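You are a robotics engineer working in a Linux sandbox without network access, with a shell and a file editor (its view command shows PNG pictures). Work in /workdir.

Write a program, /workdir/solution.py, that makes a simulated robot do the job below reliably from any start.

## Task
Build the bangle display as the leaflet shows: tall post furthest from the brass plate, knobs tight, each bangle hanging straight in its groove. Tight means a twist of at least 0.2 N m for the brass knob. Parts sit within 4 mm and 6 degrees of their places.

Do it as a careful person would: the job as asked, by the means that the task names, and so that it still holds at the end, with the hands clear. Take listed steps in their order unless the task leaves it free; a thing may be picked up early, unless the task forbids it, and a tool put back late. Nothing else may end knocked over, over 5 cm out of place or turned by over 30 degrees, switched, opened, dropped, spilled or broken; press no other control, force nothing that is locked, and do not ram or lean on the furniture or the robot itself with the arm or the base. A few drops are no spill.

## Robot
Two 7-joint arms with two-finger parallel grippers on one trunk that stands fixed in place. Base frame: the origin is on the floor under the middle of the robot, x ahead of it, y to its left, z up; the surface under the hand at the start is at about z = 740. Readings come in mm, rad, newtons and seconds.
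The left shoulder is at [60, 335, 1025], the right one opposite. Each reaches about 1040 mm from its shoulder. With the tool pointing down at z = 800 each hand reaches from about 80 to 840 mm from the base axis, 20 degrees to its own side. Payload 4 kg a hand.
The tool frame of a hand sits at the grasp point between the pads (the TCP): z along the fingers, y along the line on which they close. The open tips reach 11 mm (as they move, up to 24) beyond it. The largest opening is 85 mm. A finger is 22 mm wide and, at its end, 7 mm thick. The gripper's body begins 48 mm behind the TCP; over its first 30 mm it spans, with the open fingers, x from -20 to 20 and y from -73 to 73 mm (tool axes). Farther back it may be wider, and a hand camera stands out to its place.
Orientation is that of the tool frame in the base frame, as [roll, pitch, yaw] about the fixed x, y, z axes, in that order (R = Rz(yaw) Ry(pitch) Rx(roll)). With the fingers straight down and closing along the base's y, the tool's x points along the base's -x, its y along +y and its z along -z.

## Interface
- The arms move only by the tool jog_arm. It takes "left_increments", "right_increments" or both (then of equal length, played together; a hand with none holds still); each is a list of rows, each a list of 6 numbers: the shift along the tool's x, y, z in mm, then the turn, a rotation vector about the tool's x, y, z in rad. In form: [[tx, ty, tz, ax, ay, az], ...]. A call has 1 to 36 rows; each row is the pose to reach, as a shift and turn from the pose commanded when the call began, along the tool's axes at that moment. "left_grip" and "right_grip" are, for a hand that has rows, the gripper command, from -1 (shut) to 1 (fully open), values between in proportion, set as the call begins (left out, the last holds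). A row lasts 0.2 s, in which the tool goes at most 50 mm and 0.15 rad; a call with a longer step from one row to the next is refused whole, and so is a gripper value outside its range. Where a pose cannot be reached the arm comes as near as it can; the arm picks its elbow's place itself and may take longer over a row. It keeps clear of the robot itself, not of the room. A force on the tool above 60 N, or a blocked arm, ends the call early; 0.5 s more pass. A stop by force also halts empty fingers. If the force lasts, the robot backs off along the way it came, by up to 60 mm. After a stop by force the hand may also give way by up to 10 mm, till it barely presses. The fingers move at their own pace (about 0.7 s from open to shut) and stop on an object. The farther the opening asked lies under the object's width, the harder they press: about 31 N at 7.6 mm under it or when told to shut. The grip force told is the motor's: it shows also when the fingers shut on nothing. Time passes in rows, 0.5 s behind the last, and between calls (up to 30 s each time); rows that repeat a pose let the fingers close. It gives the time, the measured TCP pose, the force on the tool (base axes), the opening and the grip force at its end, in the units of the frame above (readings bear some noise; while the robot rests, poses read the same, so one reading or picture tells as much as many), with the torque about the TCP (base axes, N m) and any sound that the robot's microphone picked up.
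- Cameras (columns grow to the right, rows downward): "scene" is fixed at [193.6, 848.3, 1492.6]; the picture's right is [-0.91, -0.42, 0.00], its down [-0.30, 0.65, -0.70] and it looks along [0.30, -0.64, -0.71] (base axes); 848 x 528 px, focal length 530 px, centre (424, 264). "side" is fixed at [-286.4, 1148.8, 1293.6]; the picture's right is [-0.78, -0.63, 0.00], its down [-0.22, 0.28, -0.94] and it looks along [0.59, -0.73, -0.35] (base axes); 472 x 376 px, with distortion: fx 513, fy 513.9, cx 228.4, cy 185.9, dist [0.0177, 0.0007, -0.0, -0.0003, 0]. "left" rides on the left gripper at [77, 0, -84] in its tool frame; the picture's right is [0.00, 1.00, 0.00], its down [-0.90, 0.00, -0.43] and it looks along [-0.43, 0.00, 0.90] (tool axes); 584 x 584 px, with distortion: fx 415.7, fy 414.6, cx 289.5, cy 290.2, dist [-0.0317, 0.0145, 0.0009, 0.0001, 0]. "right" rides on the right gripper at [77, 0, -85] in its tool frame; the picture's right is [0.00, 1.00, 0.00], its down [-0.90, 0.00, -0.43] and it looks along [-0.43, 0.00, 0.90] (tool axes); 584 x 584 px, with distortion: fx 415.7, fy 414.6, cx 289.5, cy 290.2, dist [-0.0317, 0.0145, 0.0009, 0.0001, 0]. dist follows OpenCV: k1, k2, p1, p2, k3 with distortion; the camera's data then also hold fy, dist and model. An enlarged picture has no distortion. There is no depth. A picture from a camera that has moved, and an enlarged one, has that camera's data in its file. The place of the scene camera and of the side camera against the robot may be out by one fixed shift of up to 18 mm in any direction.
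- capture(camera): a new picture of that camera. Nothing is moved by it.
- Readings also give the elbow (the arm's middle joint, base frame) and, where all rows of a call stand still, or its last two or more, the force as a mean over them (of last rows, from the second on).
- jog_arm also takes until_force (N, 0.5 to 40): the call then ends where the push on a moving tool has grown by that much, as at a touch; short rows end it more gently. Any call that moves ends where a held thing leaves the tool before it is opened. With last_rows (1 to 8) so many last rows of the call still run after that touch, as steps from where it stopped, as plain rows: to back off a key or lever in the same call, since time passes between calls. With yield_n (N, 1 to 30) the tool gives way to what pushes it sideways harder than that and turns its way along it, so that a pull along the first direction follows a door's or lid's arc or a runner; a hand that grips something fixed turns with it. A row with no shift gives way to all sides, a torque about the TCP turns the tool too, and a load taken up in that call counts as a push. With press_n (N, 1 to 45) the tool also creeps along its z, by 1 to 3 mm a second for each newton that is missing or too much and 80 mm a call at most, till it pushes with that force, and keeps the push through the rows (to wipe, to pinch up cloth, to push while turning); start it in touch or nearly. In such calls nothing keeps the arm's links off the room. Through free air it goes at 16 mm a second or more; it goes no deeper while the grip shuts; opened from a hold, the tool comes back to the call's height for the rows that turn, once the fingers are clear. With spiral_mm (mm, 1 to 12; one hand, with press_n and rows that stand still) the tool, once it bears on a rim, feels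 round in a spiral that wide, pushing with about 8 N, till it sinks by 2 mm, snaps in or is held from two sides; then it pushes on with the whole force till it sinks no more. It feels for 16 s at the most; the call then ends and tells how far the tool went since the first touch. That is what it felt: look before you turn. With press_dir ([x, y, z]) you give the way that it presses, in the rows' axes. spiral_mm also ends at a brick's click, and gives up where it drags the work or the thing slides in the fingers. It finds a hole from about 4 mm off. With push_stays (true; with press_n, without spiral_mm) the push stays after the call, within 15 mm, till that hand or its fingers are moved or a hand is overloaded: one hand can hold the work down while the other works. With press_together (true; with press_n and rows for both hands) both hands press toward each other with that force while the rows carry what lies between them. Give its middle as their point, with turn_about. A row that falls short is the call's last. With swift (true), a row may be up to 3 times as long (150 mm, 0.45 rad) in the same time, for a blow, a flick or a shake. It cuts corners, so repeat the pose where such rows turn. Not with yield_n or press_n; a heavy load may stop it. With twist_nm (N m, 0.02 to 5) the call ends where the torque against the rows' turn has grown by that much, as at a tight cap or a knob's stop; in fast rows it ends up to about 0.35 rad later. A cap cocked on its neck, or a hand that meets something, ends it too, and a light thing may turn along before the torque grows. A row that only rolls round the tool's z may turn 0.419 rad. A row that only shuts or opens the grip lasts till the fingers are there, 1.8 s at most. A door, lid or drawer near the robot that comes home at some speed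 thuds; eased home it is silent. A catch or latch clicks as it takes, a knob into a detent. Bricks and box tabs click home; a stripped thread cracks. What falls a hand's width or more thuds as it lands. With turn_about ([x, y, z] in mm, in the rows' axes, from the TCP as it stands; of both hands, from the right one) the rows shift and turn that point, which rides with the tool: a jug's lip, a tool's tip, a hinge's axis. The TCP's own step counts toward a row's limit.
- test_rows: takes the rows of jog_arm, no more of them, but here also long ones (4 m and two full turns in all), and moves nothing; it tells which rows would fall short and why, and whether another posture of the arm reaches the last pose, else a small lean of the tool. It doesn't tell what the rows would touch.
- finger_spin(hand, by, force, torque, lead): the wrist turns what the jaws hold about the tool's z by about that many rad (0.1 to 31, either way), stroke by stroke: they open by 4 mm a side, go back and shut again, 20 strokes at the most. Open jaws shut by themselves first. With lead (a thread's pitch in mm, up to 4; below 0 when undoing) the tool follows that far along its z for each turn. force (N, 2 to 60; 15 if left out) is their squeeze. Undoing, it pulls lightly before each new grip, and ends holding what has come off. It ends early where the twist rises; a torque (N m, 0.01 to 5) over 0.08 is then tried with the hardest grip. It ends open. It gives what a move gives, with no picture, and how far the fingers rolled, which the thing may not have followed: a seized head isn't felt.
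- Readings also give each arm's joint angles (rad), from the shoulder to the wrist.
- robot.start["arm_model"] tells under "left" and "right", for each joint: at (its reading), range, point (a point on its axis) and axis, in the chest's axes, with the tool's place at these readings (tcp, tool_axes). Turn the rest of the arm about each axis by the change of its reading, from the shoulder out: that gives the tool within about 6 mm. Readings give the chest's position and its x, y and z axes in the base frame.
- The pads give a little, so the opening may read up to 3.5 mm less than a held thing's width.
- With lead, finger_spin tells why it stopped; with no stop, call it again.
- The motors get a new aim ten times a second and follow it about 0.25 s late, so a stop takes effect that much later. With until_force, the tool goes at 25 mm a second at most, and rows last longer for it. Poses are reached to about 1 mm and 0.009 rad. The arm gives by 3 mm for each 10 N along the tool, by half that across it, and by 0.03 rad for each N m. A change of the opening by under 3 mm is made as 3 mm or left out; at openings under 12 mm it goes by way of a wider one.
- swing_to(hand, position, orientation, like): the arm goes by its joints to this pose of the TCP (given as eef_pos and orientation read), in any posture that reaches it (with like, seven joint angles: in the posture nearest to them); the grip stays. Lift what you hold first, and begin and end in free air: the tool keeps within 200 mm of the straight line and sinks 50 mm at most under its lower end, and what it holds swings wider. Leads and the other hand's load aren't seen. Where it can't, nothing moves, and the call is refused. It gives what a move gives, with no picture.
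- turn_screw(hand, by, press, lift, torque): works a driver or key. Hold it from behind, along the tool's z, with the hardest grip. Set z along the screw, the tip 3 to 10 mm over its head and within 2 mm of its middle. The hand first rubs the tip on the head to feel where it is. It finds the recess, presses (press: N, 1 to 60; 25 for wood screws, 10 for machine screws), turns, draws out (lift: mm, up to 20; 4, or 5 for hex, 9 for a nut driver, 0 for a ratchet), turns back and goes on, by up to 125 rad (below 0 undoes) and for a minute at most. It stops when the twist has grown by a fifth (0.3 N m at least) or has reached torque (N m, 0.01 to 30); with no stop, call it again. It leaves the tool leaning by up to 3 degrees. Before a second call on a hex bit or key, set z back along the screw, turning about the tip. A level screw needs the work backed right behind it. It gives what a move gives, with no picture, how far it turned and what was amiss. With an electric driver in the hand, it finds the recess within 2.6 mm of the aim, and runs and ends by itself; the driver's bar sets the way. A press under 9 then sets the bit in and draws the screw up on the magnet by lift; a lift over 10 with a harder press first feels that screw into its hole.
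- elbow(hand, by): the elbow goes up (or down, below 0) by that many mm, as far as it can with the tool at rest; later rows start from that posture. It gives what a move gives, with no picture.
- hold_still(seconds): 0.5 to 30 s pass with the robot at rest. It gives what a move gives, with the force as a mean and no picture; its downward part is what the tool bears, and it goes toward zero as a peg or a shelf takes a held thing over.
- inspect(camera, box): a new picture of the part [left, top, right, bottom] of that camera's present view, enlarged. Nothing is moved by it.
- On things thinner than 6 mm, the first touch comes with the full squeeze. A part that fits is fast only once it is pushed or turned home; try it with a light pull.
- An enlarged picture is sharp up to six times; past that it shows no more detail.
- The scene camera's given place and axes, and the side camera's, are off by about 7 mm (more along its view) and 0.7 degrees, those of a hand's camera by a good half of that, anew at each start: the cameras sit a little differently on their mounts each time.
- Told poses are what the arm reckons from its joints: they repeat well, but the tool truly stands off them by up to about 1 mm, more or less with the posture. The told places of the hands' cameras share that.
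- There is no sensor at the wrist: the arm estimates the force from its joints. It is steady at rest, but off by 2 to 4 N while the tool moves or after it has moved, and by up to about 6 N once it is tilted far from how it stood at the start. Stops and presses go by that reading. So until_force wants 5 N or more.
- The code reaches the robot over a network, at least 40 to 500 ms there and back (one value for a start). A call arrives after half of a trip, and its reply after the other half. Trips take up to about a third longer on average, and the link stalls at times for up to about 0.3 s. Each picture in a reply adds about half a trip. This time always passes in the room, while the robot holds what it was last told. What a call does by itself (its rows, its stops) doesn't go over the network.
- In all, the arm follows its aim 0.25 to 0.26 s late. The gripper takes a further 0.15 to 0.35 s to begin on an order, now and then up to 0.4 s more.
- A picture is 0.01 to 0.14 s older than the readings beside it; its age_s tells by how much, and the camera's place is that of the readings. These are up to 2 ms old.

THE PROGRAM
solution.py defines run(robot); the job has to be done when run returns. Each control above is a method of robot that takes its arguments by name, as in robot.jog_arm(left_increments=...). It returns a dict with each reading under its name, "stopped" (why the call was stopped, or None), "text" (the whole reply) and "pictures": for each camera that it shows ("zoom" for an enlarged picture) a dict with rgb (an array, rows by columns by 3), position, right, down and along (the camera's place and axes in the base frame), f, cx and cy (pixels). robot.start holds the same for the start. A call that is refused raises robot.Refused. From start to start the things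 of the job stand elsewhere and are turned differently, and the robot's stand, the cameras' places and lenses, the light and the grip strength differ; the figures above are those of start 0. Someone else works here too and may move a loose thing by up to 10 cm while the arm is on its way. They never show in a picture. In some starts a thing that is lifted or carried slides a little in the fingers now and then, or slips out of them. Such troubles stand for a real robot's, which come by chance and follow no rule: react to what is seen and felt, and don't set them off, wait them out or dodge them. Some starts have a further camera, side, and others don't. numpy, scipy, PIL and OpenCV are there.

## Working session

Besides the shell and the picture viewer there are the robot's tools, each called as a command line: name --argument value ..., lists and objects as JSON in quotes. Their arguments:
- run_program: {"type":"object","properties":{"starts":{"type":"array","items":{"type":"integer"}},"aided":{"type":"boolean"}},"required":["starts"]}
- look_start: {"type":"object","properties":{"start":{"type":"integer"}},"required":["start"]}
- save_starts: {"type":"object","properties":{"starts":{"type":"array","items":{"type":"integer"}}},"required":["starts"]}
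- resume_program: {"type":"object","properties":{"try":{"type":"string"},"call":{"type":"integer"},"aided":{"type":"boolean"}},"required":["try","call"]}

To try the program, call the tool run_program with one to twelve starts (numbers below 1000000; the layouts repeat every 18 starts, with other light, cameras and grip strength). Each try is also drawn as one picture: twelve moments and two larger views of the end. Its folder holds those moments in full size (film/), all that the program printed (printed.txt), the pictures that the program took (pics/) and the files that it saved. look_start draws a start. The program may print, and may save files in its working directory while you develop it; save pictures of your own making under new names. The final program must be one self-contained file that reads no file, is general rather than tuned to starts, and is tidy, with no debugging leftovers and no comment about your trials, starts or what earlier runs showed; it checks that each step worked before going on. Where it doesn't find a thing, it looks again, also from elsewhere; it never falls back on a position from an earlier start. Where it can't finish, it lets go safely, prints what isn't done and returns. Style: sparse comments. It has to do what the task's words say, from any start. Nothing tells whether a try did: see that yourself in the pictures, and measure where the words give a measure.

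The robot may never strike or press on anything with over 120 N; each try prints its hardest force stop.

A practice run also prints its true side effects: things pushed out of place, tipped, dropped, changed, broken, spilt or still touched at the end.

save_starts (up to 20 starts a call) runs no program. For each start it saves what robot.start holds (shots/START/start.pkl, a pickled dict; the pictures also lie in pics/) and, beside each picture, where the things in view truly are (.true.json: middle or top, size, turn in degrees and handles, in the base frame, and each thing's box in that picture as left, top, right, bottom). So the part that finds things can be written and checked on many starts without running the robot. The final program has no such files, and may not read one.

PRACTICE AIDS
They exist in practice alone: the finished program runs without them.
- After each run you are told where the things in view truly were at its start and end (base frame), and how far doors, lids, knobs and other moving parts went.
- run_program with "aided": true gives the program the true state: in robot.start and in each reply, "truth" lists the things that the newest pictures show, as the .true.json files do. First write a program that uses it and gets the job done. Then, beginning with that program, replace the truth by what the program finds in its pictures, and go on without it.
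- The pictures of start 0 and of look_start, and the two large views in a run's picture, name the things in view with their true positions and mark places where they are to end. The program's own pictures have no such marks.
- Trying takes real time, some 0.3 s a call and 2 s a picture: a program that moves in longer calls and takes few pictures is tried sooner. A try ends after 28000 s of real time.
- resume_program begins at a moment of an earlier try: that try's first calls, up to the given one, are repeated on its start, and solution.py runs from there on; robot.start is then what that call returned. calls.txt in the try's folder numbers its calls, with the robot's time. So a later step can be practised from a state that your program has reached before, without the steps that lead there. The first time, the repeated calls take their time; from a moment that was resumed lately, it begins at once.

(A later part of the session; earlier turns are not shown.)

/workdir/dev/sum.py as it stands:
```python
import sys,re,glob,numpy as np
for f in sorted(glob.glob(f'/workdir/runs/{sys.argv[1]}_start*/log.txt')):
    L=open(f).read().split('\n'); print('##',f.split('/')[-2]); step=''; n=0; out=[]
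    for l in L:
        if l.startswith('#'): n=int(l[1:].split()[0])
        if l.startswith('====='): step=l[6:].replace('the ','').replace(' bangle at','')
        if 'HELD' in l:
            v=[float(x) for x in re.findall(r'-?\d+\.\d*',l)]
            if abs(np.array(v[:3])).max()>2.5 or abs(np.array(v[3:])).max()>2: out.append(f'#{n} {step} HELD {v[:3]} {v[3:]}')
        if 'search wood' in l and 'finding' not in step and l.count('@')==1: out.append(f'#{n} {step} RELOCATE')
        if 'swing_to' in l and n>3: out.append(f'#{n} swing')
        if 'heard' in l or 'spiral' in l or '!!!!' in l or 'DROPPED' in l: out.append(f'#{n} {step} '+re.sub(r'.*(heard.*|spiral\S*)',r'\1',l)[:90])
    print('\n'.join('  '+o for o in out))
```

run_program --starts '[82,83,84,85,86,87,88,89,90,91,92,93]'

```text
start 82: the program ran to its end; ended at 865 s after 413 calls; force stops 0; side effects: none; picture: runs/018_start82/film.png
truly, at the start (base frame, mm): display plinth middle [550.0, 177.0, 755.0], turned -109.0 degrees; short post middle [434.0, 403.0, 828.0], turned -84.0 degrees; velvet bar middle [495.0, 560.0, 764.0], turned 6.0 degrees; green chunky bangle middle [434.0, -139.0, 786.0], turned -88.0 degrees; green chunky bangle middle [539.0, -168.0, 786.0], turned -88.0 degrees; blue chunky bangle middle [537.0, -72.0, 786.0], turned -88.0 degrees; blue chunky bangle middle [432.0, -44.0, 786.0], turned -88.0 degrees; purple chunky bangle middle [436.0, -203.0, 786.0], turned -88.0 degrees; purple chunky bangle middle [537.0, -106.0, 786.0], turned -88.0 degrees; tall post middle [584.0, 418.0, 873.0], turned -84.0 degrees; velvet bar middle [502.0, 485.0, 764.0], turned 6.0 degrees; red chunky bangle middle [433.0, -76.0, 786.0], turned -88.0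 degrees; red chunky bangle middle [540.0, -200.0, 786.0], turned -88.0 degrees; orange chunky bangle middle [538.0, -138.0, 786.0], turned -88.0 degrees; orange chunky bangle middle [435.0, -171.0, 786.0], turned -88.0 degrees; yellow chunky bangle middle [536.0, -40.0, 786.0], turned -88.0 degrees
truly, at the end (base frame, mm): display plinth middle [550.0, 177.0, 755.0], turned -109.0 degrees; short post middle [504.0, 193.0, 827.0], turned -107.0 degrees; velvet bar middle [595.0, 162.0, 967.0], turned -110.0 degrees; green chunky bangle middle [519.0, 236.0, 862.0], turned -110.0 degrees; green chunky bangle middle [490.0, 151.0, 862.0], turned -109.0 degrees; blue chunky bangle middle [530.0, 268.0, 862.0], turned -110.0 degrees; blue chunky bangle middle [479.0, 119.0, 862.0], turned -109.0 degrees; purple chunky bangle middle [540.0, 299.0, 862.0], turned -109.0 degrees; purple chunky bangle middle [468.0, 88.0, 862.0], turned -110.0 degrees; tall post middle [595.0, 162.0, 872.0], turned -108.0 degrees; velvet bar middle [504.0, 193.0, 877.0], turned -109.0 degrees; red chunky bangle middle [611.0, 204.0, 952.0], turned -111.0 degrees; red chunky bangle middle [580.0, 120.0, 952.0], turned -110.0 degrees; orange chunky bangle middle [569.0, 88.0, 952.0], turned -110.0 degrees; orange chunky bangle middle [622.0, 236.0, 952.0], turned -111.0 degrees; yellow chunky bangle middle [558.0, 58.0, 952.0], turned -111.0 degrees
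#413 The display is built.

start 83: the program ran to its end; ended at 751 s after 399 calls; force stops 0; side effects: none; picture: runs/018_start83/film.png
truly, at the start (base frame, mm): display plinth middle [525.0, 197.0, 755.0], turned -83.0 degrees; short post middle [433.0, 409.0, 828.0], turned -96.0 degrees; velvet bar middle [523.0, 550.0, 764.0], turned -6.0 degrees; green chunky bangle middle [438.0, -130.0, 786.0], turned -88.0 degrees; green chunky bangle middle [544.0, -158.0, 786.0], turned -88.0 degrees; blue chunky bangle middle [540.0, -62.0, 786.0], turned -88.0 degrees; blue chunky bangle middle [435.0, -36.0, 786.0], turned -88.0 degrees; purple chunky bangle middle [441.0, -194.0, 786.0], turned -88.0 degrees; purple chunky bangle middle [541.0, -96.0, 786.0], turned -88.0 degrees; tall post middle [582.0, 393.0, 873.0], turned -96.0 degrees; velvet bar middle [371.0, 387.0, 764.0], turned -99.0 degrees; red chunky bangle middle [436.0, -68.0, 786.0], turned -88.0 degrees; red chunky bangle middle [545.0, -190.0, 786.0], turned -88.0 degrees; orange chunky bangle middle [542.0, -128.0, 786.0], turned -88.0 degrees; orange chunky bangle middle [440.0, -162.0, 786.0], turned -88.0 degrees; yellow chunky bangle middle [538.0, -30.0, 786.0], turned -88.0 degrees
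truly, at the end (base frame, mm): display plinth middle [525.0, 197.0, 755.0], turned -83.0 degrees; short post middle [478.0, 191.0, 827.0], turned -82.0 degrees; velvet bar middle [477.0, 191.0, 877.0], turned -83.0 degrees; green chunky bangle middle [472.0, 236.0, 862.0], turned -83.0 degrees; green chunky bangle middle [483.0, 147.0, 862.0], turned -83.0 degrees; blue chunky bangle middle [467.0, 269.0, 862.0], turned -82.0 degrees; blue chunky bangle middle [487.0, 113.0, 862.0], turned -82.0 degrees; purple chunky bangle middle [463.0, 302.0, 862.0], turned -83.0 degrees; purple chunky bangle middle [492.0, 81.0, 862.0], turned -83.0 degrees; tall post middle [573.0, 203.0, 872.0], turned -83.0 degrees; velvet bar middle [573.0, 203.0, 967.0], turned 97.0 degrees; red chunky bangle middle [567.0, 247.0, 952.0], turned -84.0 degrees; red chunky bangle middle [578.0, 158.0, 952.0], turned -84.0 degrees; orange chunky bangle middle [582.0, 125.0, 952.0], turned -84.0 degrees; orange chunky bangle middle [563.0, 281.0, 952.0], turned -83.0 degrees; yellow chunky bangle middle [586.0, 93.0, 952.0], turned -83.0 degrees
#399 The display is built.

start 84: the program ran to its end; ended at 1026 s after 415 calls; force stops 0; side effects: none; picture: runs/018_start84/film.png
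truly, at the start (base frame, mm): display plinth middle [536.0, 114.0, 755.0], turned -102.0 degrees; short post middle [465.0, 347.0, 828.0], turned -94.0 degrees; velvet bar middle [551.0, 491.0, 764.0], turned -4.0 degrees; green chunky bangle middle [470.0, -191.0, 786.0], turned -84.0 degrees; green chunky bangle middle [577.0, -212.0, 786.0], turned -84.0 degrees; blue chunky bangle middle [567.0, -116.0, 786.0], turned -84.0 degrees; blue chunky bangle middle [461.0, -97.0, 786.0], turned -84.0 degrees; purple chunky bangle middle [477.0, -255.0, 786.0], turned -84.0 degrees; purple chunky bangle middle [571.0, -150.0, 786.0], turned -84.0 degrees; tall post middle [615.0, 336.0, 873.0], turned -94.0 degrees; velvet bar middle [505.0, 429.0, 764.0], turned -10.0 degrees; red chunky bangle middle [464.0, -129.0, 786.0], turned -84.0 degrees; red chunky bangle middle [581.0, -244.0, 786.0], turned -84.0 degrees; orange chunky bangle middle [574.0, -181.0, 786.0], turned -84.0 degrees; orange chunky bangle middle [474.0, -223.0, 786.0], turned -84.0 degrees; yellow chunky bangle middle [564.0, -85.0, 786.0], turned -84.0 degrees
truly, at the end (base frame, mm): display plinth middle [536.0, 114.0, 755.0], turned -102.0 degrees; short post middle [489.0, 124.0, 827.0], turned -101.0 degrees; velvet bar middle [582.0, 104.0, 967.0], turned -102.0 degrees; green chunky bangle middle [498.0, 168.0, 862.0], turned -102.0 degrees; green chunky bangle middle [480.0, 80.0, 862.0], turned -101.0 degrees; blue chunky bangle middle [504.0, 201.0, 862.0], turned -102.0 degrees; blue chunky bangle middle [473.0, 47.0, 862.0], turned -101.0 degrees; purple chunky bangle middle [511.0, 233.0, 862.0], turned -102.0 degrees; purple chunky bangle middle [466.0, 14.0, 862.0], turned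 -101.0 degrees; tall post middle [583.0, 104.0, 872.0], turned -102.0 degrees; velvet bar middle [489.0, 124.0, 877.0], turned -101.0 degrees; red chunky bangle middle [591.0, 148.0, 952.0], turned -102.0 degrees; red chunky bangle middle [573.0, 60.0, 952.0], turned -102.0 degrees; orange chunky bangle middle [598.0, 180.0, 952.0], turned -102.0 degrees; orange chunky bangle middle [567.0, 28.0, 952.0], turned -102.0 degrees; yellow chunky bangle middle [560.0, -5.0, 952.0], turned -102.0 degrees
#415 The display is built.

start 85: the program ran to its end; ended at 888 s after 423 calls; force stops 0; side effects: none; picture: runs/018_start85/film.png
truly, at the start (base frame, mm): display plinth middle [469.0, 145.0, 755.0], turned -60.0 degrees; short post middle [379.0, 400.0, 828.0], turned -95.0 degrees; velvet bar middle [405.0, 566.0, 764.0], turned -178.0 degrees; green chunky bangle middle [402.0, -153.0, 786.0], turned -86.0 degrees; green chunky bangle middle [508.0, -177.0, 786.0], turned -86.0 degrees; blue chunky bangle middle [501.0, -81.0, 786.0], turned -86.0 degrees; blue chunky bangle middle [395.0, -59.0, 786.0], turned -86.0 degrees; purple chunky bangle middle [407.0, -217.0, 786.0], turned -86.0 degrees; purple chunky bangle middle [503.0, -114.0, 786.0], turned -86.0 degrees; tall post middle [529.0, 387.0, 873.0], turned -95.0 degrees; velvet bar middle [460.0, 468.0, 764.0], turned -5.0 degrees; red chunky bangle middle [397.0, -90.0, 786.0], turned -86.0 degrees; red chunky bangle middle [511.0, -209.0, 786.0], turned -86.0 degrees; orange chunky bangle middle [506.0, -146.0, 786.0], turned -86.0 degrees; orange chunky bangle middle [404.0, -185.0, 786.0], turned -86.0 degrees; yellow chunky bangle middle [498.0, -49.0, 786.0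], turned -86.0 degrees
truly, at the end (base frame, mm): display plinth middle [469.0, 145.0, 755.0], turned -60.0 degrees; short post middle [427.0, 121.0, 827.0], turned -59.0 degrees; velvet bar middle [510.0, 169.0, 967.0], turned 120.0 degrees; green chunky bangle middle [450.0, 82.0, 862.0], turned -61.0 degrees; green chunky bangle middle [405.0, 160.0, 862.0], turned -60.0 degrees; blue chunky bangle middle [389.0, 189.0, 862.0], turned -60.0 degrees; blue chunky bangle middle [466.0, 53.0, 862.0], turned -61.0 degrees; purple chunky bangle middle [372.0, 218.0, 862.0], turned -60.0 degrees; purple chunky bangle middle [483.0, 24.0, 862.0], turned -60.0 degrees; tall post middle [510.0, 169.0, 872.0], turned -58.0 degrees; velvet bar middle [427.0, 121.0, 877.0], turned -60.0 degrees; red chunky bangle middle [488.0, 208.0, 952.0], turned -61.0 degrees; red chunky bangle middle [533.0, 131.0, 952.0], turned -60.0 degrees; orange chunky bangle middle [550.0, 102.0, 952.0], turned -60.0 degrees; orange chunky bangle middle [470.0, 237.0, 952.0], turned -59.0 degrees; yellow chunky bangle middle [566.0, 74.0, 952.0], turned -59.0 degrees
#423 The display is built.

start 86: the program ran to its end; ended at 772 s after 391 calls; force stops 0; side effects: none; picture: runs/018_start86/film.png
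truly, at the start (base frame, mm): display plinth middle [500.0, 175.0, 755.0], turned -66.0 degrees; short post middle [343.0, 405.0, 828.0], turned -89.0 degrees; velvet bar middle [416.0, 555.0, 764.0], turned 1.0 degrees; green chunky bangle middle [427.0, -133.0, 786.0], turned -98.0 degrees; green chunky bangle middle [526.0, -180.0, 786.0], turned -98.0 degrees; blue chunky bangle middle [539.0, -85.0, 786.0], turned -98.0 degrees; blue chunky bangle middle [441.0, -40.0, 786.0], turned -98.0 degrees; purple chunky bangle middle [418.0, -197.0, 786.0], turned -98.0 degrees; purple chunky bangle middle [535.0, -118.0, 786.0], turned -98.0 degrees; tall post middle [493.0, 406.0, 873.0], turned -89.0 degrees; velvet bar middle [417.0, 480.0, 764.0], turned 1.0 degrees; red chunky bangle middle [436.0, -71.0, 786.0], turned -98.0 degrees; red chunky bangle middle [521.0, -211.0, 786.0], turned -98.0 degrees; orange chunky bangle middle [530.0, -150.0, 786.0], turned -98.0 degrees; orange chunky bangle middle [423.0, -165.0, 786.0], turned -98.0 degrees; yellow chunky bangle middle [544.0, -53.0, 786.0], turned -98.0 degrees
truly, at the end (base frame, mm): display plinth middle [500.0, 175.0, 755.0], turned -66.0 degrees; short post middle [456.0, 156.0, 827.0], turned -66.0 degrees; velvet bar middle [544.0, 194.0, 967.0], turned -66.0 degrees; green chunky bangle middle [474.0, 115.0, 862.0], turned -67.0 degrees; green chunky bangle middle [438.0, 197.0, 862.0], turned -66.0 degrees; blue chunky bangle middle [425.0, 228.0, 862.0], turned -67.0 degrees; blue chunky bangle middle [487.0, 84.0, 862.0], turned -67.0 degrees; purple chunky bangle middle [411.0, 258.0, 862.0], turned -67.0 degrees; purple chunky bangle middle [500.0, 53.0, 862.0], turned -67.0 degrees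; tall post middle [544.0, 194.0, 872.0], turned -66.0 degrees; velvet bar middle [456.0, 156.0, 877.0], turned -67.0 degrees; red chunky bangle middle [562.0, 153.0, 952.0], turned -66.0 degrees; red chunky bangle middle [525.0, 236.0, 952.0], turned -66.0 degrees; orange chunky bangle middle [512.0, 265.0, 952.0], turned -67.0 degrees; orange chunky bangle middle [575.0, 124.0, 952.0], turned -66.0 degrees; yellow chunky bangle middle [589.0, 93.0, 952.0], turned -66.0 degrees
#391 The display is built.

start 87: the program ran to its end; ended at 769 s after 419 calls; force stops 0; side effects: none; picture: runs/018_start87/film.png
truly, at the start (base frame, mm): display plinth middle [516.0, 181.0, 755.0], turned -67.0 degrees; short post middle [367.0, 403.0, 828.0], turned -95.0 degrees; velvet bar middle [430.0, 558.0, 764.0], turned 165.0 degrees; green chunky bangle middle [448.0, -127.0, 786.0], turned -93.0 degrees; green chunky bangle middle [550.0, -164.0, 786.0], turned -93.0 degrees; blue chunky bangle middle [555.0, -68.0, 786.0], turned -93.0 degrees; blue chunky bangle middle [453.0, -32.0, 786.0], turned -93.0 degrees; purple chunky bangle middle [445.0, -191.0, 786.0], turned -93.0 degrees; purple chunky bangle middle [554.0, -102.0, 786.0], turned -93.0 degrees; tall post middle [517.0, 391.0, 873.0], turned -95.0 degrees; velvet bar middle [448.0, 471.0, 764.0], turned -5.0 degrees; red chunky bangle middle [452.0, -64.0, 786.0], turned -93.0 degrees; red chunky bangle middle [549.0, -196.0, 786.0], turned -93.0 degrees; orange chunky bangle middle [552.0, -134.0, 786.0], turned -93.0 degrees; orange chunky bangle middle [447.0, -159.0, 786.0], turned -93.0 degrees; yellow chunky bangle middle [557.0, -36.0, 786.0], turned -93.0 degrees
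truly, at the end (base frame, mm): display plinth middle [516.0, 181.0, 755.0], turned -67.0 degrees; short post middle [472.0, 162.0, 827.0], turned -65.0 degrees; velvet bar middle [560.0, 200.0, 967.0], turned 114.0 degrees; green chunky bangle middle [490.0, 121.0, 862.0], turned -67.0 degrees; green chunky bangle middle [455.0, 203.0, 862.0], turned -66.0 degrees; blue chunky bangle middle [442.0, 234.0, 862.0], turned -67.0 degrees; blue chunky bangle middle [502.0, 90.0, 862.0], turned -67.0 degrees; purple chunky bangle middle [430.0, 264.0, 862.0], turned -67.0 degrees; purple chunky bangle middle [515.0, 59.0, 862.0], turned -68.0 degrees; tall post middle [560.0, 200.0, 872.0], turned -66.0 degrees; velvet bar middle [472.0, 162.0, 877.0], turned -67.0 degrees; red chunky bangle middle [542.0, 241.0, 952.0], turned -67.0 degrees; red chunky bangle middle [578.0, 159.0, 952.0], turned -66.0 degrees; orange chunky bangle middle [528.0, 271.0, 952.0], turned -66.0 degrees; orange chunky bangle middle [591.0, 128.0, 952.0], turned -66.0 degrees; yellow chunky bangle middle [604.0, 98.0, 952.0], turned -66.0 degrees
#419 The display is built.

start 88: the program ran to its end; ended at 870 s after 410 calls; force stops 0; side effects: none; picture: runs/018_start88/film.png
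truly, at the start (base frame, mm): display plinth middle [503.0, 154.0, 755.0], turned -73.0 degrees; short post middle [352.0, 409.0, 828.0], turned -97.0 degrees; velvet bar middle [433.0, 574.0, 764.0], turned 12.0 degrees; green chunky bangle middle [412.0, -134.0, 786.0], turned -93.0 degrees; green chunky bangle middle [515.0, -171.0, 786.0], turned -93.0 degrees; blue chunky bangle middle [519.0, -75.0, 786.0], turned -93.0 degrees; blue chunky bangle middle [417.0, -39.0, 786.0], turned -93.0 degrees; purple chunky bangle middle [409.0, -198.0, 786.0], turned -93.0 degrees; purple chunky bangle middle [517.0, -108.0, 786.0], turned -93.0 degrees; tall post middle [501.0, 390.0, 873.0], turned -97.0 degrees; velvet bar middle [436.0, 474.0, 764.0], turned -7.0 degrees; red chunky bangle middle [415.0, -71.0, 786.0], turned -93.0 degrees; red chunky bangle middle [513.0, -203.0, 786.0], turned -93.0 degrees; orange chunky bangle middle [516.0, -140.0, 786.0], turned -93.0 degrees; orange chunky bangle middle [411.0, -166.0, 786.0], turned -93.0 degrees; yellow chunky bangle middle [521.0, -43.0, 786.0], turned -93.0 degrees
truly, at the end (base frame, mm): display plinth middle [503.0, 154.0, 755.0], turned -73.0 degrees; short post middle [457.0, 140.0, 827.0], turned -71.0 degrees; velvet bar middle [549.0, 168.0, 967.0], turned -73.0 degrees; green chunky bangle middle [470.0, 97.0, 862.0], turned -74.0 degrees; green chunky bangle middle [445.0, 183.0, 862.0], turned -74.0 degrees; blue chunky bangle middle [436.0, 215.0, 862.0], turned -74.0 degrees; blue chunky bangle middle [479.0, 65.0, 862.0], turned -74.0 degrees; purple chunky bangle middle [427.0, 247.0, 862.0], turned -73.0 degrees; purple chunky bangle middle [488.0, 33.0, 862.0], turned -74.0 degrees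; tall post middle [549.0, 168.0, 872.0], turned -72.0 degrees; velvet bar middle [457.0, 140.0, 877.0], turned -74.0 degrees; red chunky bangle middle [537.0, 211.0, 952.0], turned -73.0 degrees; red chunky bangle middle [563.0, 125.0, 952.0], turned -73.0 degrees; orange chunky bangle middle [572.0, 94.0, 952.0], turned -73.0 degrees; orange chunky bangle middle [527.0, 243.0, 952.0], turned -73.0 degrees; yellow chunky bangle middle [581.0, 63.0, 952.0], turned -73.0 degrees
#410 The display is built.

start 89: the program ran to its end; ended at 898 s after 433 calls; force stops 0; side effects: none; picture: runs/018_start89/film.png
truly, at the start (base frame, mm): display plinth middle [529.0, 98.0, 755.0], turned -72.0 degrees; short post middle [431.0, 335.0, 828.0], turned -75.0 degrees; velvet bar middle [410.0, 508.0, 764.0], turned -172.0 degrees; green chunky bangle middle [393.0, -185.0, 786.0], turned -92.0 degrees; green chunky bangle middle [495.0, -221.0, 786.0], turned -92.0 degrees; blue chunky bangle middle [499.0, -125.0, 786.0], turned -92.0 degrees; blue chunky bangle middle [397.0, -90.0, 786.0], turned -92.0 degrees; purple chunky bangle middle [390.0, -248.0, 786.0], turned -92.0 degrees; purple chunky bangle middle [498.0, -158.0, 786.0], turned -92.0 degrees; tall post middle [576.0, 374.0, 873.0], turned -75.0 degrees; velvet bar middle [484.0, 427.0, 764.0], turned 15.0 degrees; red chunky bangle middle [395.0, -122.0, 786.0], turned -92.0 degrees; red chunky bangle middle [494.0, -253.0, 786.0], turned -92.0 degrees; orange chunky bangle middle [496.0, -190.0, 786.0], turned -92.0 degrees; orange chunky bangle middle [391.0, -216.0, 786.0], turned -92.0 degrees; yellow chunky bangle middle [500.0, -93.0, 786.0], turned -92.0 degrees
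truly, at the end (base frame, mm): display plinth middle [529.0, 98.0, 755.0], turned -72.0 degrees; short post middle [484.0, 83.0, 827.0], turned -71.0 degrees; velvet bar middle [574.0, 113.0, 967.0], turned 108.0 degrees; green chunky bangle middle [498.0, 41.0, 862.0], turned -72.0 degrees; green chunky bangle middle [469.0, 126.0, 862.0], turned -71.0 degrees; blue chunky bangle middle [508.0, 10.0, 862.0], turned -72.0 degrees; blue chunky bangle middle [459.0, 157.0, 862.0], turned -71.0 degrees; purple chunky bangle middle [449.0, 189.0, 862.0], turned -72.0 degrees; purple chunky bangle middle [519.0, -22.0, 862.0], turned -71.0 degrees; tall post middle [575.0, 113.0, 872.0], turned -72.0 degrees; velvet bar middle [483.0, 83.0, 877.0], turned -72.0 degrees; red chunky bangle middle [561.0, 156.0, 952.0], turned -72.0 degrees; red chunky bangle middle [588.0, 71.0, 952.0], turned -72.0 degrees; orange chunky bangle middle [599.0, 39.0, 952.0], turned -72.0 degrees; orange chunky bangle middle [550.0, 187.0, 952.0], turned -72.0 degrees; yellow chunky bangle middle [609.0, 8.0, 952.0], turned -72.0 degrees
#433 The display is built.

start 90: the program ran to its end; ended at 767 s after 408 calls; force stops 0; side effects: none; picture: runs/018_start90/film.png
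truly, at the start (base frame, mm): display plinth middle [450.0, 183.0, 755.0], turned -68.0 degrees; short post middle [351.0, 404.0, 828.0], turned -89.0 degrees; velvet bar middle [425.0, 554.0, 764.0], turned 1.0 degrees; green chunky bangle middle [368.0, -141.0, 786.0], turned -92.0 degrees; green chunky bangle middle [471.0, -177.0, 786.0], turned -92.0 degrees; blue chunky bangle middle [475.0, -81.0, 786.0], turned -92.0 degrees; blue chunky bangle middle [372.0, -47.0, 786.0], turned -92.0 degrees; purple chunky bangle middle [366.0, -205.0, 786.0], turned -92.0 degrees; purple chunky bangle middle [473.0, -114.0, 786.0], turned -92.0 degrees; tall post middle [501.0, 405.0, 873.0], turned -89.0 degrees; velvet bar middle [426.0, 479.0, 764.0], turned 1.0 degrees; red chunky bangle middle [371.0, -79.0, 786.0], turned -92.0 degrees; red chunky bangle middle [470.0, -209.0, 786.0], turned -92.0 degrees; orange chunky bangle middle [472.0, -146.0, 786.0], turned -92.0 degrees; orange chunky bangle middle [367.0, -173.0, 786.0], turned -92.0 degrees; yellow chunky bangle middle [476.0, -49.0, 786.0], turned -92.0 degrees
truly, at the end (base frame, mm): display plinth middle [450.0, 183.0, 755.0], turned -68.0 degrees; short post middle [406.0, 165.0, 827.0], turned -68.0 degrees; velvet bar middle [494.0, 201.0, 967.0], turned -69.0 degrees; green chunky bangle middle [422.0, 124.0, 862.0], turned -68.0 degrees; green chunky bangle middle [389.0, 207.0, 862.0], turned -68.0 degrees; blue chunky bangle middle [376.0, 238.0, 862.0], turned -67.0 degrees; blue chunky bangle middle [434.0, 92.0, 862.0], turned -69.0 degrees; purple chunky bangle middle [365.0, 268.0, 862.0], turned -68.0 degrees; purple chunky bangle middle [446.0, 62.0, 862.0], turned -68.0 degrees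; tall post middle [494.0, 201.0, 872.0], turned -66.0 degrees; velvet bar middle [405.0, 165.0, 877.0], turned -68.0 degrees; red chunky bangle middle [478.0, 243.0, 952.0], turned -69.0 degrees; red chunky bangle middle [510.0, 160.0, 952.0], turned -69.0 degrees; orange chunky bangle middle [466.0, 274.0, 952.0], turned -68.0 degrees; orange chunky bangle middle [522.0, 129.0, 952.0], turned -69.0 degrees; yellow chunky bangle middle [535.0, 98.0, 952.0], turned -68.0 degrees
#408 The display is built.

start 91: the program ran to its end; ended at 1004 s after 404 calls; force stops 0; side effects: none; picture: runs/018_start91/film.png
truly, at the start (base frame, mm): display plinth middle [579.0, 141.0, 755.0], turned -82.0 degrees; short post middle [415.0, 367.0, 828.0], turned -95.0 degrees; velvet bar middle [554.0, 494.0, 764.0], turned 174.0 degrees; green chunky bangle middle [456.0, -185.0, 786.0], turned -85.0 degrees; green chunky bangle middle [563.0, -209.0, 786.0], turned -85.0 degrees; blue chunky bangle middle [555.0, -113.0, 786.0], turned -85.0 degrees; blue chunky bangle middle [449.0, -90.0, 786.0], turned -85.0 degrees; purple chunky bangle middle [461.0, -249.0, 786.0], turned -85.0 degrees; purple chunky bangle middle [558.0, -146.0, 786.0], turned -85.0 degrees; tall post middle [564.0, 353.0, 873.0], turned -95.0 degrees; velvet bar middle [497.0, 434.0, 764.0], turned -5.0 degrees; red chunky bangle middle [451.0, -122.0, 786.0], turned -85.0 degrees; red chunky bangle middle [565.0, -240.0, 786.0], turned -85.0 degrees; orange chunky bangle middle [560.0, -178.0, 786.0], turned -85.0 degrees; orange chunky bangle middle [459.0, -217.0, 786.0], turned -85.0 degrees; yellow chunky bangle middle [553.0, -81.0, 786.0], turned -85.0 degrees
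truly, at the end (base frame, mm): display plinth middle [580.0, 141.0, 755.0], turned -82.0 degrees; short post middle [532.0, 135.0, 827.0], turned -83.0 degrees; velvet bar middle [627.0, 148.0, 967.0], turned 98.0 degrees; green chunky bangle middle [526.0, 179.0, 862.0], turned -82.0 degrees; green chunky bangle middle [538.0, 90.0, 862.0], turned -82.0 degrees; blue chunky bangle middle [522.0, 212.0, 862.0], turned -83.0 degrees; blue chunky bangle middle [542.0, 57.0, 862.0], turned -83.0 degrees; purple chunky bangle middle [517.0, 245.0, 862.0], turned -82.0 degrees; purple chunky bangle middle [547.0, 24.0, 862.0], turned -83.0 degrees; tall post middle [627.0, 148.0, 872.0], turned -82.0 degrees; velvet bar middle [532.0, 135.0, 877.0], turned -82.0 degrees; red chunky bangle middle [621.0, 192.0, 952.0], turned -82.0 degrees; red chunky bangle middle [634.0, 104.0, 952.0], turned -82.0 degrees; orange chunky bangle middle [639.0, 71.0, 952.0], turned -81.0 degrees; orange chunky bangle middle [617.0, 226.0, 952.0], turned -82.0 degrees; yellow chunky bangle middle [643.0, 39.0, 952.0], turned -82.0 degrees
#404 The display is built.

start 92: the program ran to its end; ended at 830 s after 419 calls; force stops 0; side effects: none; picture: runs/018_start92/film.png
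truly, at the start (base frame, mm): display plinth middle [528.0, 122.0, 755.0], turned -94.0 degrees; short post middle [348.0, 417.0, 828.0], turned -99.0 degrees; velvet bar middle [445.0, 554.0, 764.0], turned -9.0 degrees; green chunky bangle middle [402.0, -152.0, 786.0], turned -91.0 degrees; green chunky bangle middle [506.0, -185.0, 786.0], turned -91.0 degrees; blue chunky bangle middle [507.0, -89.0, 786.0], turned -91.0 degrees; blue chunky bangle middle [403.0, -57.0, 786.0], turned -91.0 degrees; purple chunky bangle middle [402.0, -216.0, 786.0], turned -91.0 degrees; purple chunky bangle middle [507.0, -123.0, 786.0], turned -91.0 degrees; tall post middle [497.0, 395.0, 873.0], turned -99.0 degrees; velvet bar middle [434.0, 480.0, 764.0], turned -9.0 degrees; red chunky bangle middle [403.0, -89.0, 786.0], turned -91.0 degrees; red chunky bangle middle [506.0, -217.0, 786.0], turned -91.0 degrees; orange chunky bangle middle [506.0, -155.0, 786.0], turned -91.0 degrees; orange chunky bangle middle [402.0, -184.0, 786.0], turned -91.0 degrees; yellow chunky bangle middle [507.0, -57.0, 786.0], turned -91.0 degrees
truly, at the end (base frame, mm): display plinth middle [528.0, 122.0, 755.0], turned -94.0 degrees; short post middle [480.0, 125.0, 827.0], turned -94.0 degrees; velvet bar middle [576.0, 118.0, 967.0], turned -94.0 degrees; green chunky bangle middle [476.0, 80.0, 862.0], turned -94.0 degrees; green chunky bangle middle [483.0, 170.0, 862.0], turned -95.0 degrees; blue chunky bangle middle [473.0, 47.0, 862.0], turned -94.0 degrees; blue chunky bangle middle [486.0, 202.0, 862.0], turned -95.0 degrees; purple chunky bangle middle [489.0, 235.0, 862.0], turned -94.0 degrees; purple chunky bangle middle [470.0, 14.0, 862.0], turned -94.0 degrees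; tall post middle [576.0, 118.0, 872.0], turned -94.0 degrees; velvet bar middle [480.0, 125.0, 877.0], turned -95.0 degrees; red chunky bangle middle [579.0, 163.0, 952.0], turned -94.0 degrees; red chunky bangle middle [573.0, 73.0, 952.0], turned -94.0 degrees; orange chunky bangle middle [570.0, 39.0, 952.0], turned -93.0 degrees; orange chunky bangle middle [581.0, 196.0, 952.0], turned -94.0 degrees; yellow chunky bangle middle [568.0, 8.0, 952.0], turned -94.0 degrees
#419 The display is built.

start 93: the program ran to its end; ended at 793 s after 411 calls; force stops 0; side effects: none; picture: runs/018_start93/film.png
truly, at the start (base frame, mm): display plinth middle [569.0, 133.0, 755.0], turned -97.0 degrees; short post middle [428.0, 351.0, 828.0], turned -84.0 degrees; velvet bar middle [469.0, 528.0, 764.0], turned 23.0 degrees; green chunky bangle middle [472.0, -202.0, 786.0], turned -90.0 degrees; green chunky bangle middle [576.0, -234.0, 786.0], turned -90.0 degrees; blue chunky bangle middle [576.0, -138.0, 786.0], turned -90.0 degrees; blue chunky bangle middle [473.0, -107.0, 786.0], turned -90.0 degrees; purple chunky bangle middle [472.0, -266.0, 786.0], turned -90.0 degrees; purple chunky bangle middle [576.0, -172.0, 786.0], turned -90.0 degrees; tall post middle [577.0, 366.0, 873.0], turned -84.0 degrees; velvet bar middle [495.0, 433.0, 764.0], turned 6.0 degrees; red chunky bangle middle [472.0, -139.0, 786.0], turned -90.0 degrees; red chunky bangle middle [576.0, -266.0, 786.0], turned -90.0 degrees; orange chunky bangle middle [576.0, -204.0, 786.0], turned -90.0 degrees; orange chunky bangle middle [472.0, -234.0, 786.0], turned -90.0 degrees; yellow chunky bangle middle [577.0, -106.0, 786.0], turned -90.0 degrees
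truly, at the end (base frame, mm): display plinth middle [569.0, 133.0, 755.0], turned -97.0 degrees; short post middle [521.0, 139.0, 827.0], turned -96.0 degrees; velvet bar middle [616.0, 128.0, 967.0], turned -96.0 degrees; green chunky bangle middle [527.0, 184.0, 862.0], turned -97.0 degrees; green chunky bangle middle [515.0, 94.0, 862.0], turned -96.0 degrees; blue chunky bangle middle [531.0, 217.0, 862.0], turned -96.0 degrees; blue chunky bangle middle [512.0, 61.0, 862.0], turned -97.0 degrees; purple chunky bangle middle [534.0, 249.0, 862.0], turned -97.0 degrees; purple chunky bangle middle [508.0, 28.0, 862.0], turned -97.0 degrees; tall post middle [616.0, 128.0, 872.0], turned -96.0 degrees; velvet bar middle [521.0, 139.0, 877.0], turned -97.0 degrees; red chunky bangle middle [621.0, 172.0, 952.0], turned -96.0 degrees; red chunky bangle middle [611.0, 83.0, 952.0], turned -95.0 degrees; orange chunky bangle middle [608.0, 50.0, 952.0], turned -96.0 degrees; orange chunky bangle middle [625.0, 205.0, 952.0], turned -96.0 degrees; yellow chunky bangle middle [604.0, 18.0, 952.0], turned -96.0 degrees
#411 The display is built.
```

```bash
cd /workdir/dev; python3 sum.py 018 | cut -c1-170; ls ../runs/018_start82; cat ../runs/018_start82/printed.txt | head -30 | cut -c1-300
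```

```text
## 018_start82
  #47 tall post HELD [-1.2, 0.2, -2.6] [-0.1, -0.4, 0.2]
  #112 short knob HELD [2.8, -0.7, -1.1] [-0.0, -0.1, 0.0]
  #254 green left HELD [-1.9, -0.5, 2.9] [-0.0, -0.0, 0.3]
  #282 red left HELD [-2.9, -1.3, -7.2] [-0.0, 0.0, -0.6]
  #413 last look !!!!! The display is built.
## 018_start83
  #25 short post HELD [-0.2, 0.2, -2.8] [-0.1, -0.0, 0.3]
  #92 tall bar HELD [-1.4, 0.7, 9.9] [-0.4, 0.2, -0.1]
  #229 green right HELD [-1.0, -0.2, 2.6] [-0.0, -0.0, 0.4]
  #301 blue left HELD [-1.8, -0.5, 2.6] [-0.0, -0.0, 0.3]
  #330 orange left HELD [-2.7, -0.6, -3.0] [0.0, 0.0, 0.2]
  #399 last look !!!!! The display is built.
## 018_start84
  #24 short post HELD [-4.4, 0.6, 9.6] [-0.2, -3.4, -0.1]
  #389 yellow right HELD [1.3, 1.0, -4.7] [-0.0, 0.0, 0.4]
  #415 last look !!!!! The display is built.
## 018_start85
  #29 short post spiral=4 -> [429.7 120.9 887.3] yaw 120 lean 0 off [ 1.2 -0.4 -1.3] F [-0.8 -0.7  9.6] o 1
  #46 tall post HELD [4.8, 2.8, 3.6] [-0.5, 2.2, -0.3]
  #47 tall post HELD [0.4, 3.3, 25.3] [-0.6, 0.3, 0.1]
  #274 red right HELD [-2.9, 1.4, -1.1] [0.0, 0.0, 0.4]
  #336 orange right HELD [-3.4, 1.2, -4.0] [-0.0, 0.0, -0.0]
  #411 yellow left HELD [-3.0, 1.2, -6.1] [0.0, 0.0, 0.1]
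  #423 last look !!!!! The display is built.
## 018_start86
  #25 short post HELD [-1.0, -0.6, -2.9] [0.0, -0.2, 0.1]
  #335 purple right HELD [-0.2, -2.8, 0.3] [0.0, 0.0, -0.6]
  #379 yellow left HELD [0.2, -2.7, -0.0] [-0.0, 0.0, -0.9]
  #391 last look !!!!! The display is built.
## 018_start87
  #238 green right HELD [-3.9, -0.4, -2.7] [-0.0, 0.0, 0.1]
  #405 yellow left HELD [-0.6, -1.1, -2.8] [-0.0, -0.0, -0.4]
  #419 last look !!!!! The display is built.
## 018_start88
  #47 tall post HELD [-0.8, -0.1, -3.3] [-0.2, -0.2, 0.1]
  #326 orange right HELD [0.1, -0.8, -3.9] [0.0, -0.0, -0.0]
  #410 last look !!!!! The display is built.
## 018_start89
  #87 tall bar HELD [2.2, 0.4, 3.1] [0.0, 0.2, 0.1]
  #386 purple left HELD [-1.1, 0.8, -6.2] [-0.0, 0.0, 0.1]
  #433 last look !!!!! The display is built.
## 018_start90
  #24 short post HELD [-0.9, -0.0, 11.5] [-0.6, -1.0, -0.0]
  #25 short post HELD [-0.7, 0.0, 9.7] [-0.6, -0.8, -0.1]
  #46 tall post HELD [-1.6, -0.5, -6.1] [-0.2, -0.3, -0.1]
  #47 tall post HELD [-2.3, -0.4, -3.3] [-0.3, -0.5, -0.4]
  #279 red left HELD [-0.0, -2.6, 1.1] [-0.0, 0.0, -0.8]
  #408 last look !!!!! The display is built.
## 018_start91
  #25 short post HELD [-0.5, 0.0, -2.9] [0.1, -0.1, -0.2]
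  #43 tall post HELD [-1.9, 0.1, -2.9] [0.1, -0.5, -0.0]
  #404 last look !!!!! The display is built.
## 018_start92
  #25 short post HELD [-0.2, 0.2, -2.8] [0.1, 0.0, 0.2]
  #42 tall post HELD [0.7, -0.0, -3.3] [0.2, 0.1, -0.1]
  #85 tall bar HELD [2.7, 0.4, -0.2] [-0.2, 0.8, -0.1]
  #236 green left HELD [-2.3, 1.8, 2.7] [0.0, 0.0, 0.3]
  #314 blue left HELD [-2.8, 0.8, 4.3] [0.0, -0.0, -0.5]
  #392 yellow right HELD [-0.9, 2.6, 1.1] [0.0, 0.0, 1.0]
  #419 last look !!!!! The display is built.
## 018_start93
  #25 short post HELD [0.8, -0.0, -2.8] [0.2, -0.1, -0.2]
  #47 tall post HELD [-0.9, -0.2, -3.3] [0.2, 0.0, -0.1]
  #92 tall bar HELD [2.2, 0.4, 2.7] [-0.2, 0.4, -0.4]
  #238 green right HELD [-1.3, 1.2, 3.0] [0.0, 0.0, -0.2]
  #253 green left HELD [-2.6, 1.3, -3.1] [0.0, 0.0, 0.1]
  #281 red left HELD [-1.4, 0.5, 3.6] [0.0, 0.0, -0.6]
  #310 blue left HELD [-2.4, 1.4, -4.0] [-0.0, -0.0, 0.0]
  #325 orange right HELD [-0.8, 0.6, 3.0] [0.0, 0.0, -0.4]
  #384 yellow right HELD [-1.7, 1.0, -4.6] [0.0, 0.0, 0.1]
  #399 yellow left HELD [-1.7, 1.1, -5.4] [0.0, 0.0, 0.1]
  #411 last look !!!!! The display is built.
calls.txt
film
film.png
log.txt
pics
printed.txt
solution.py
views.pkl
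#413 The display is built.
```

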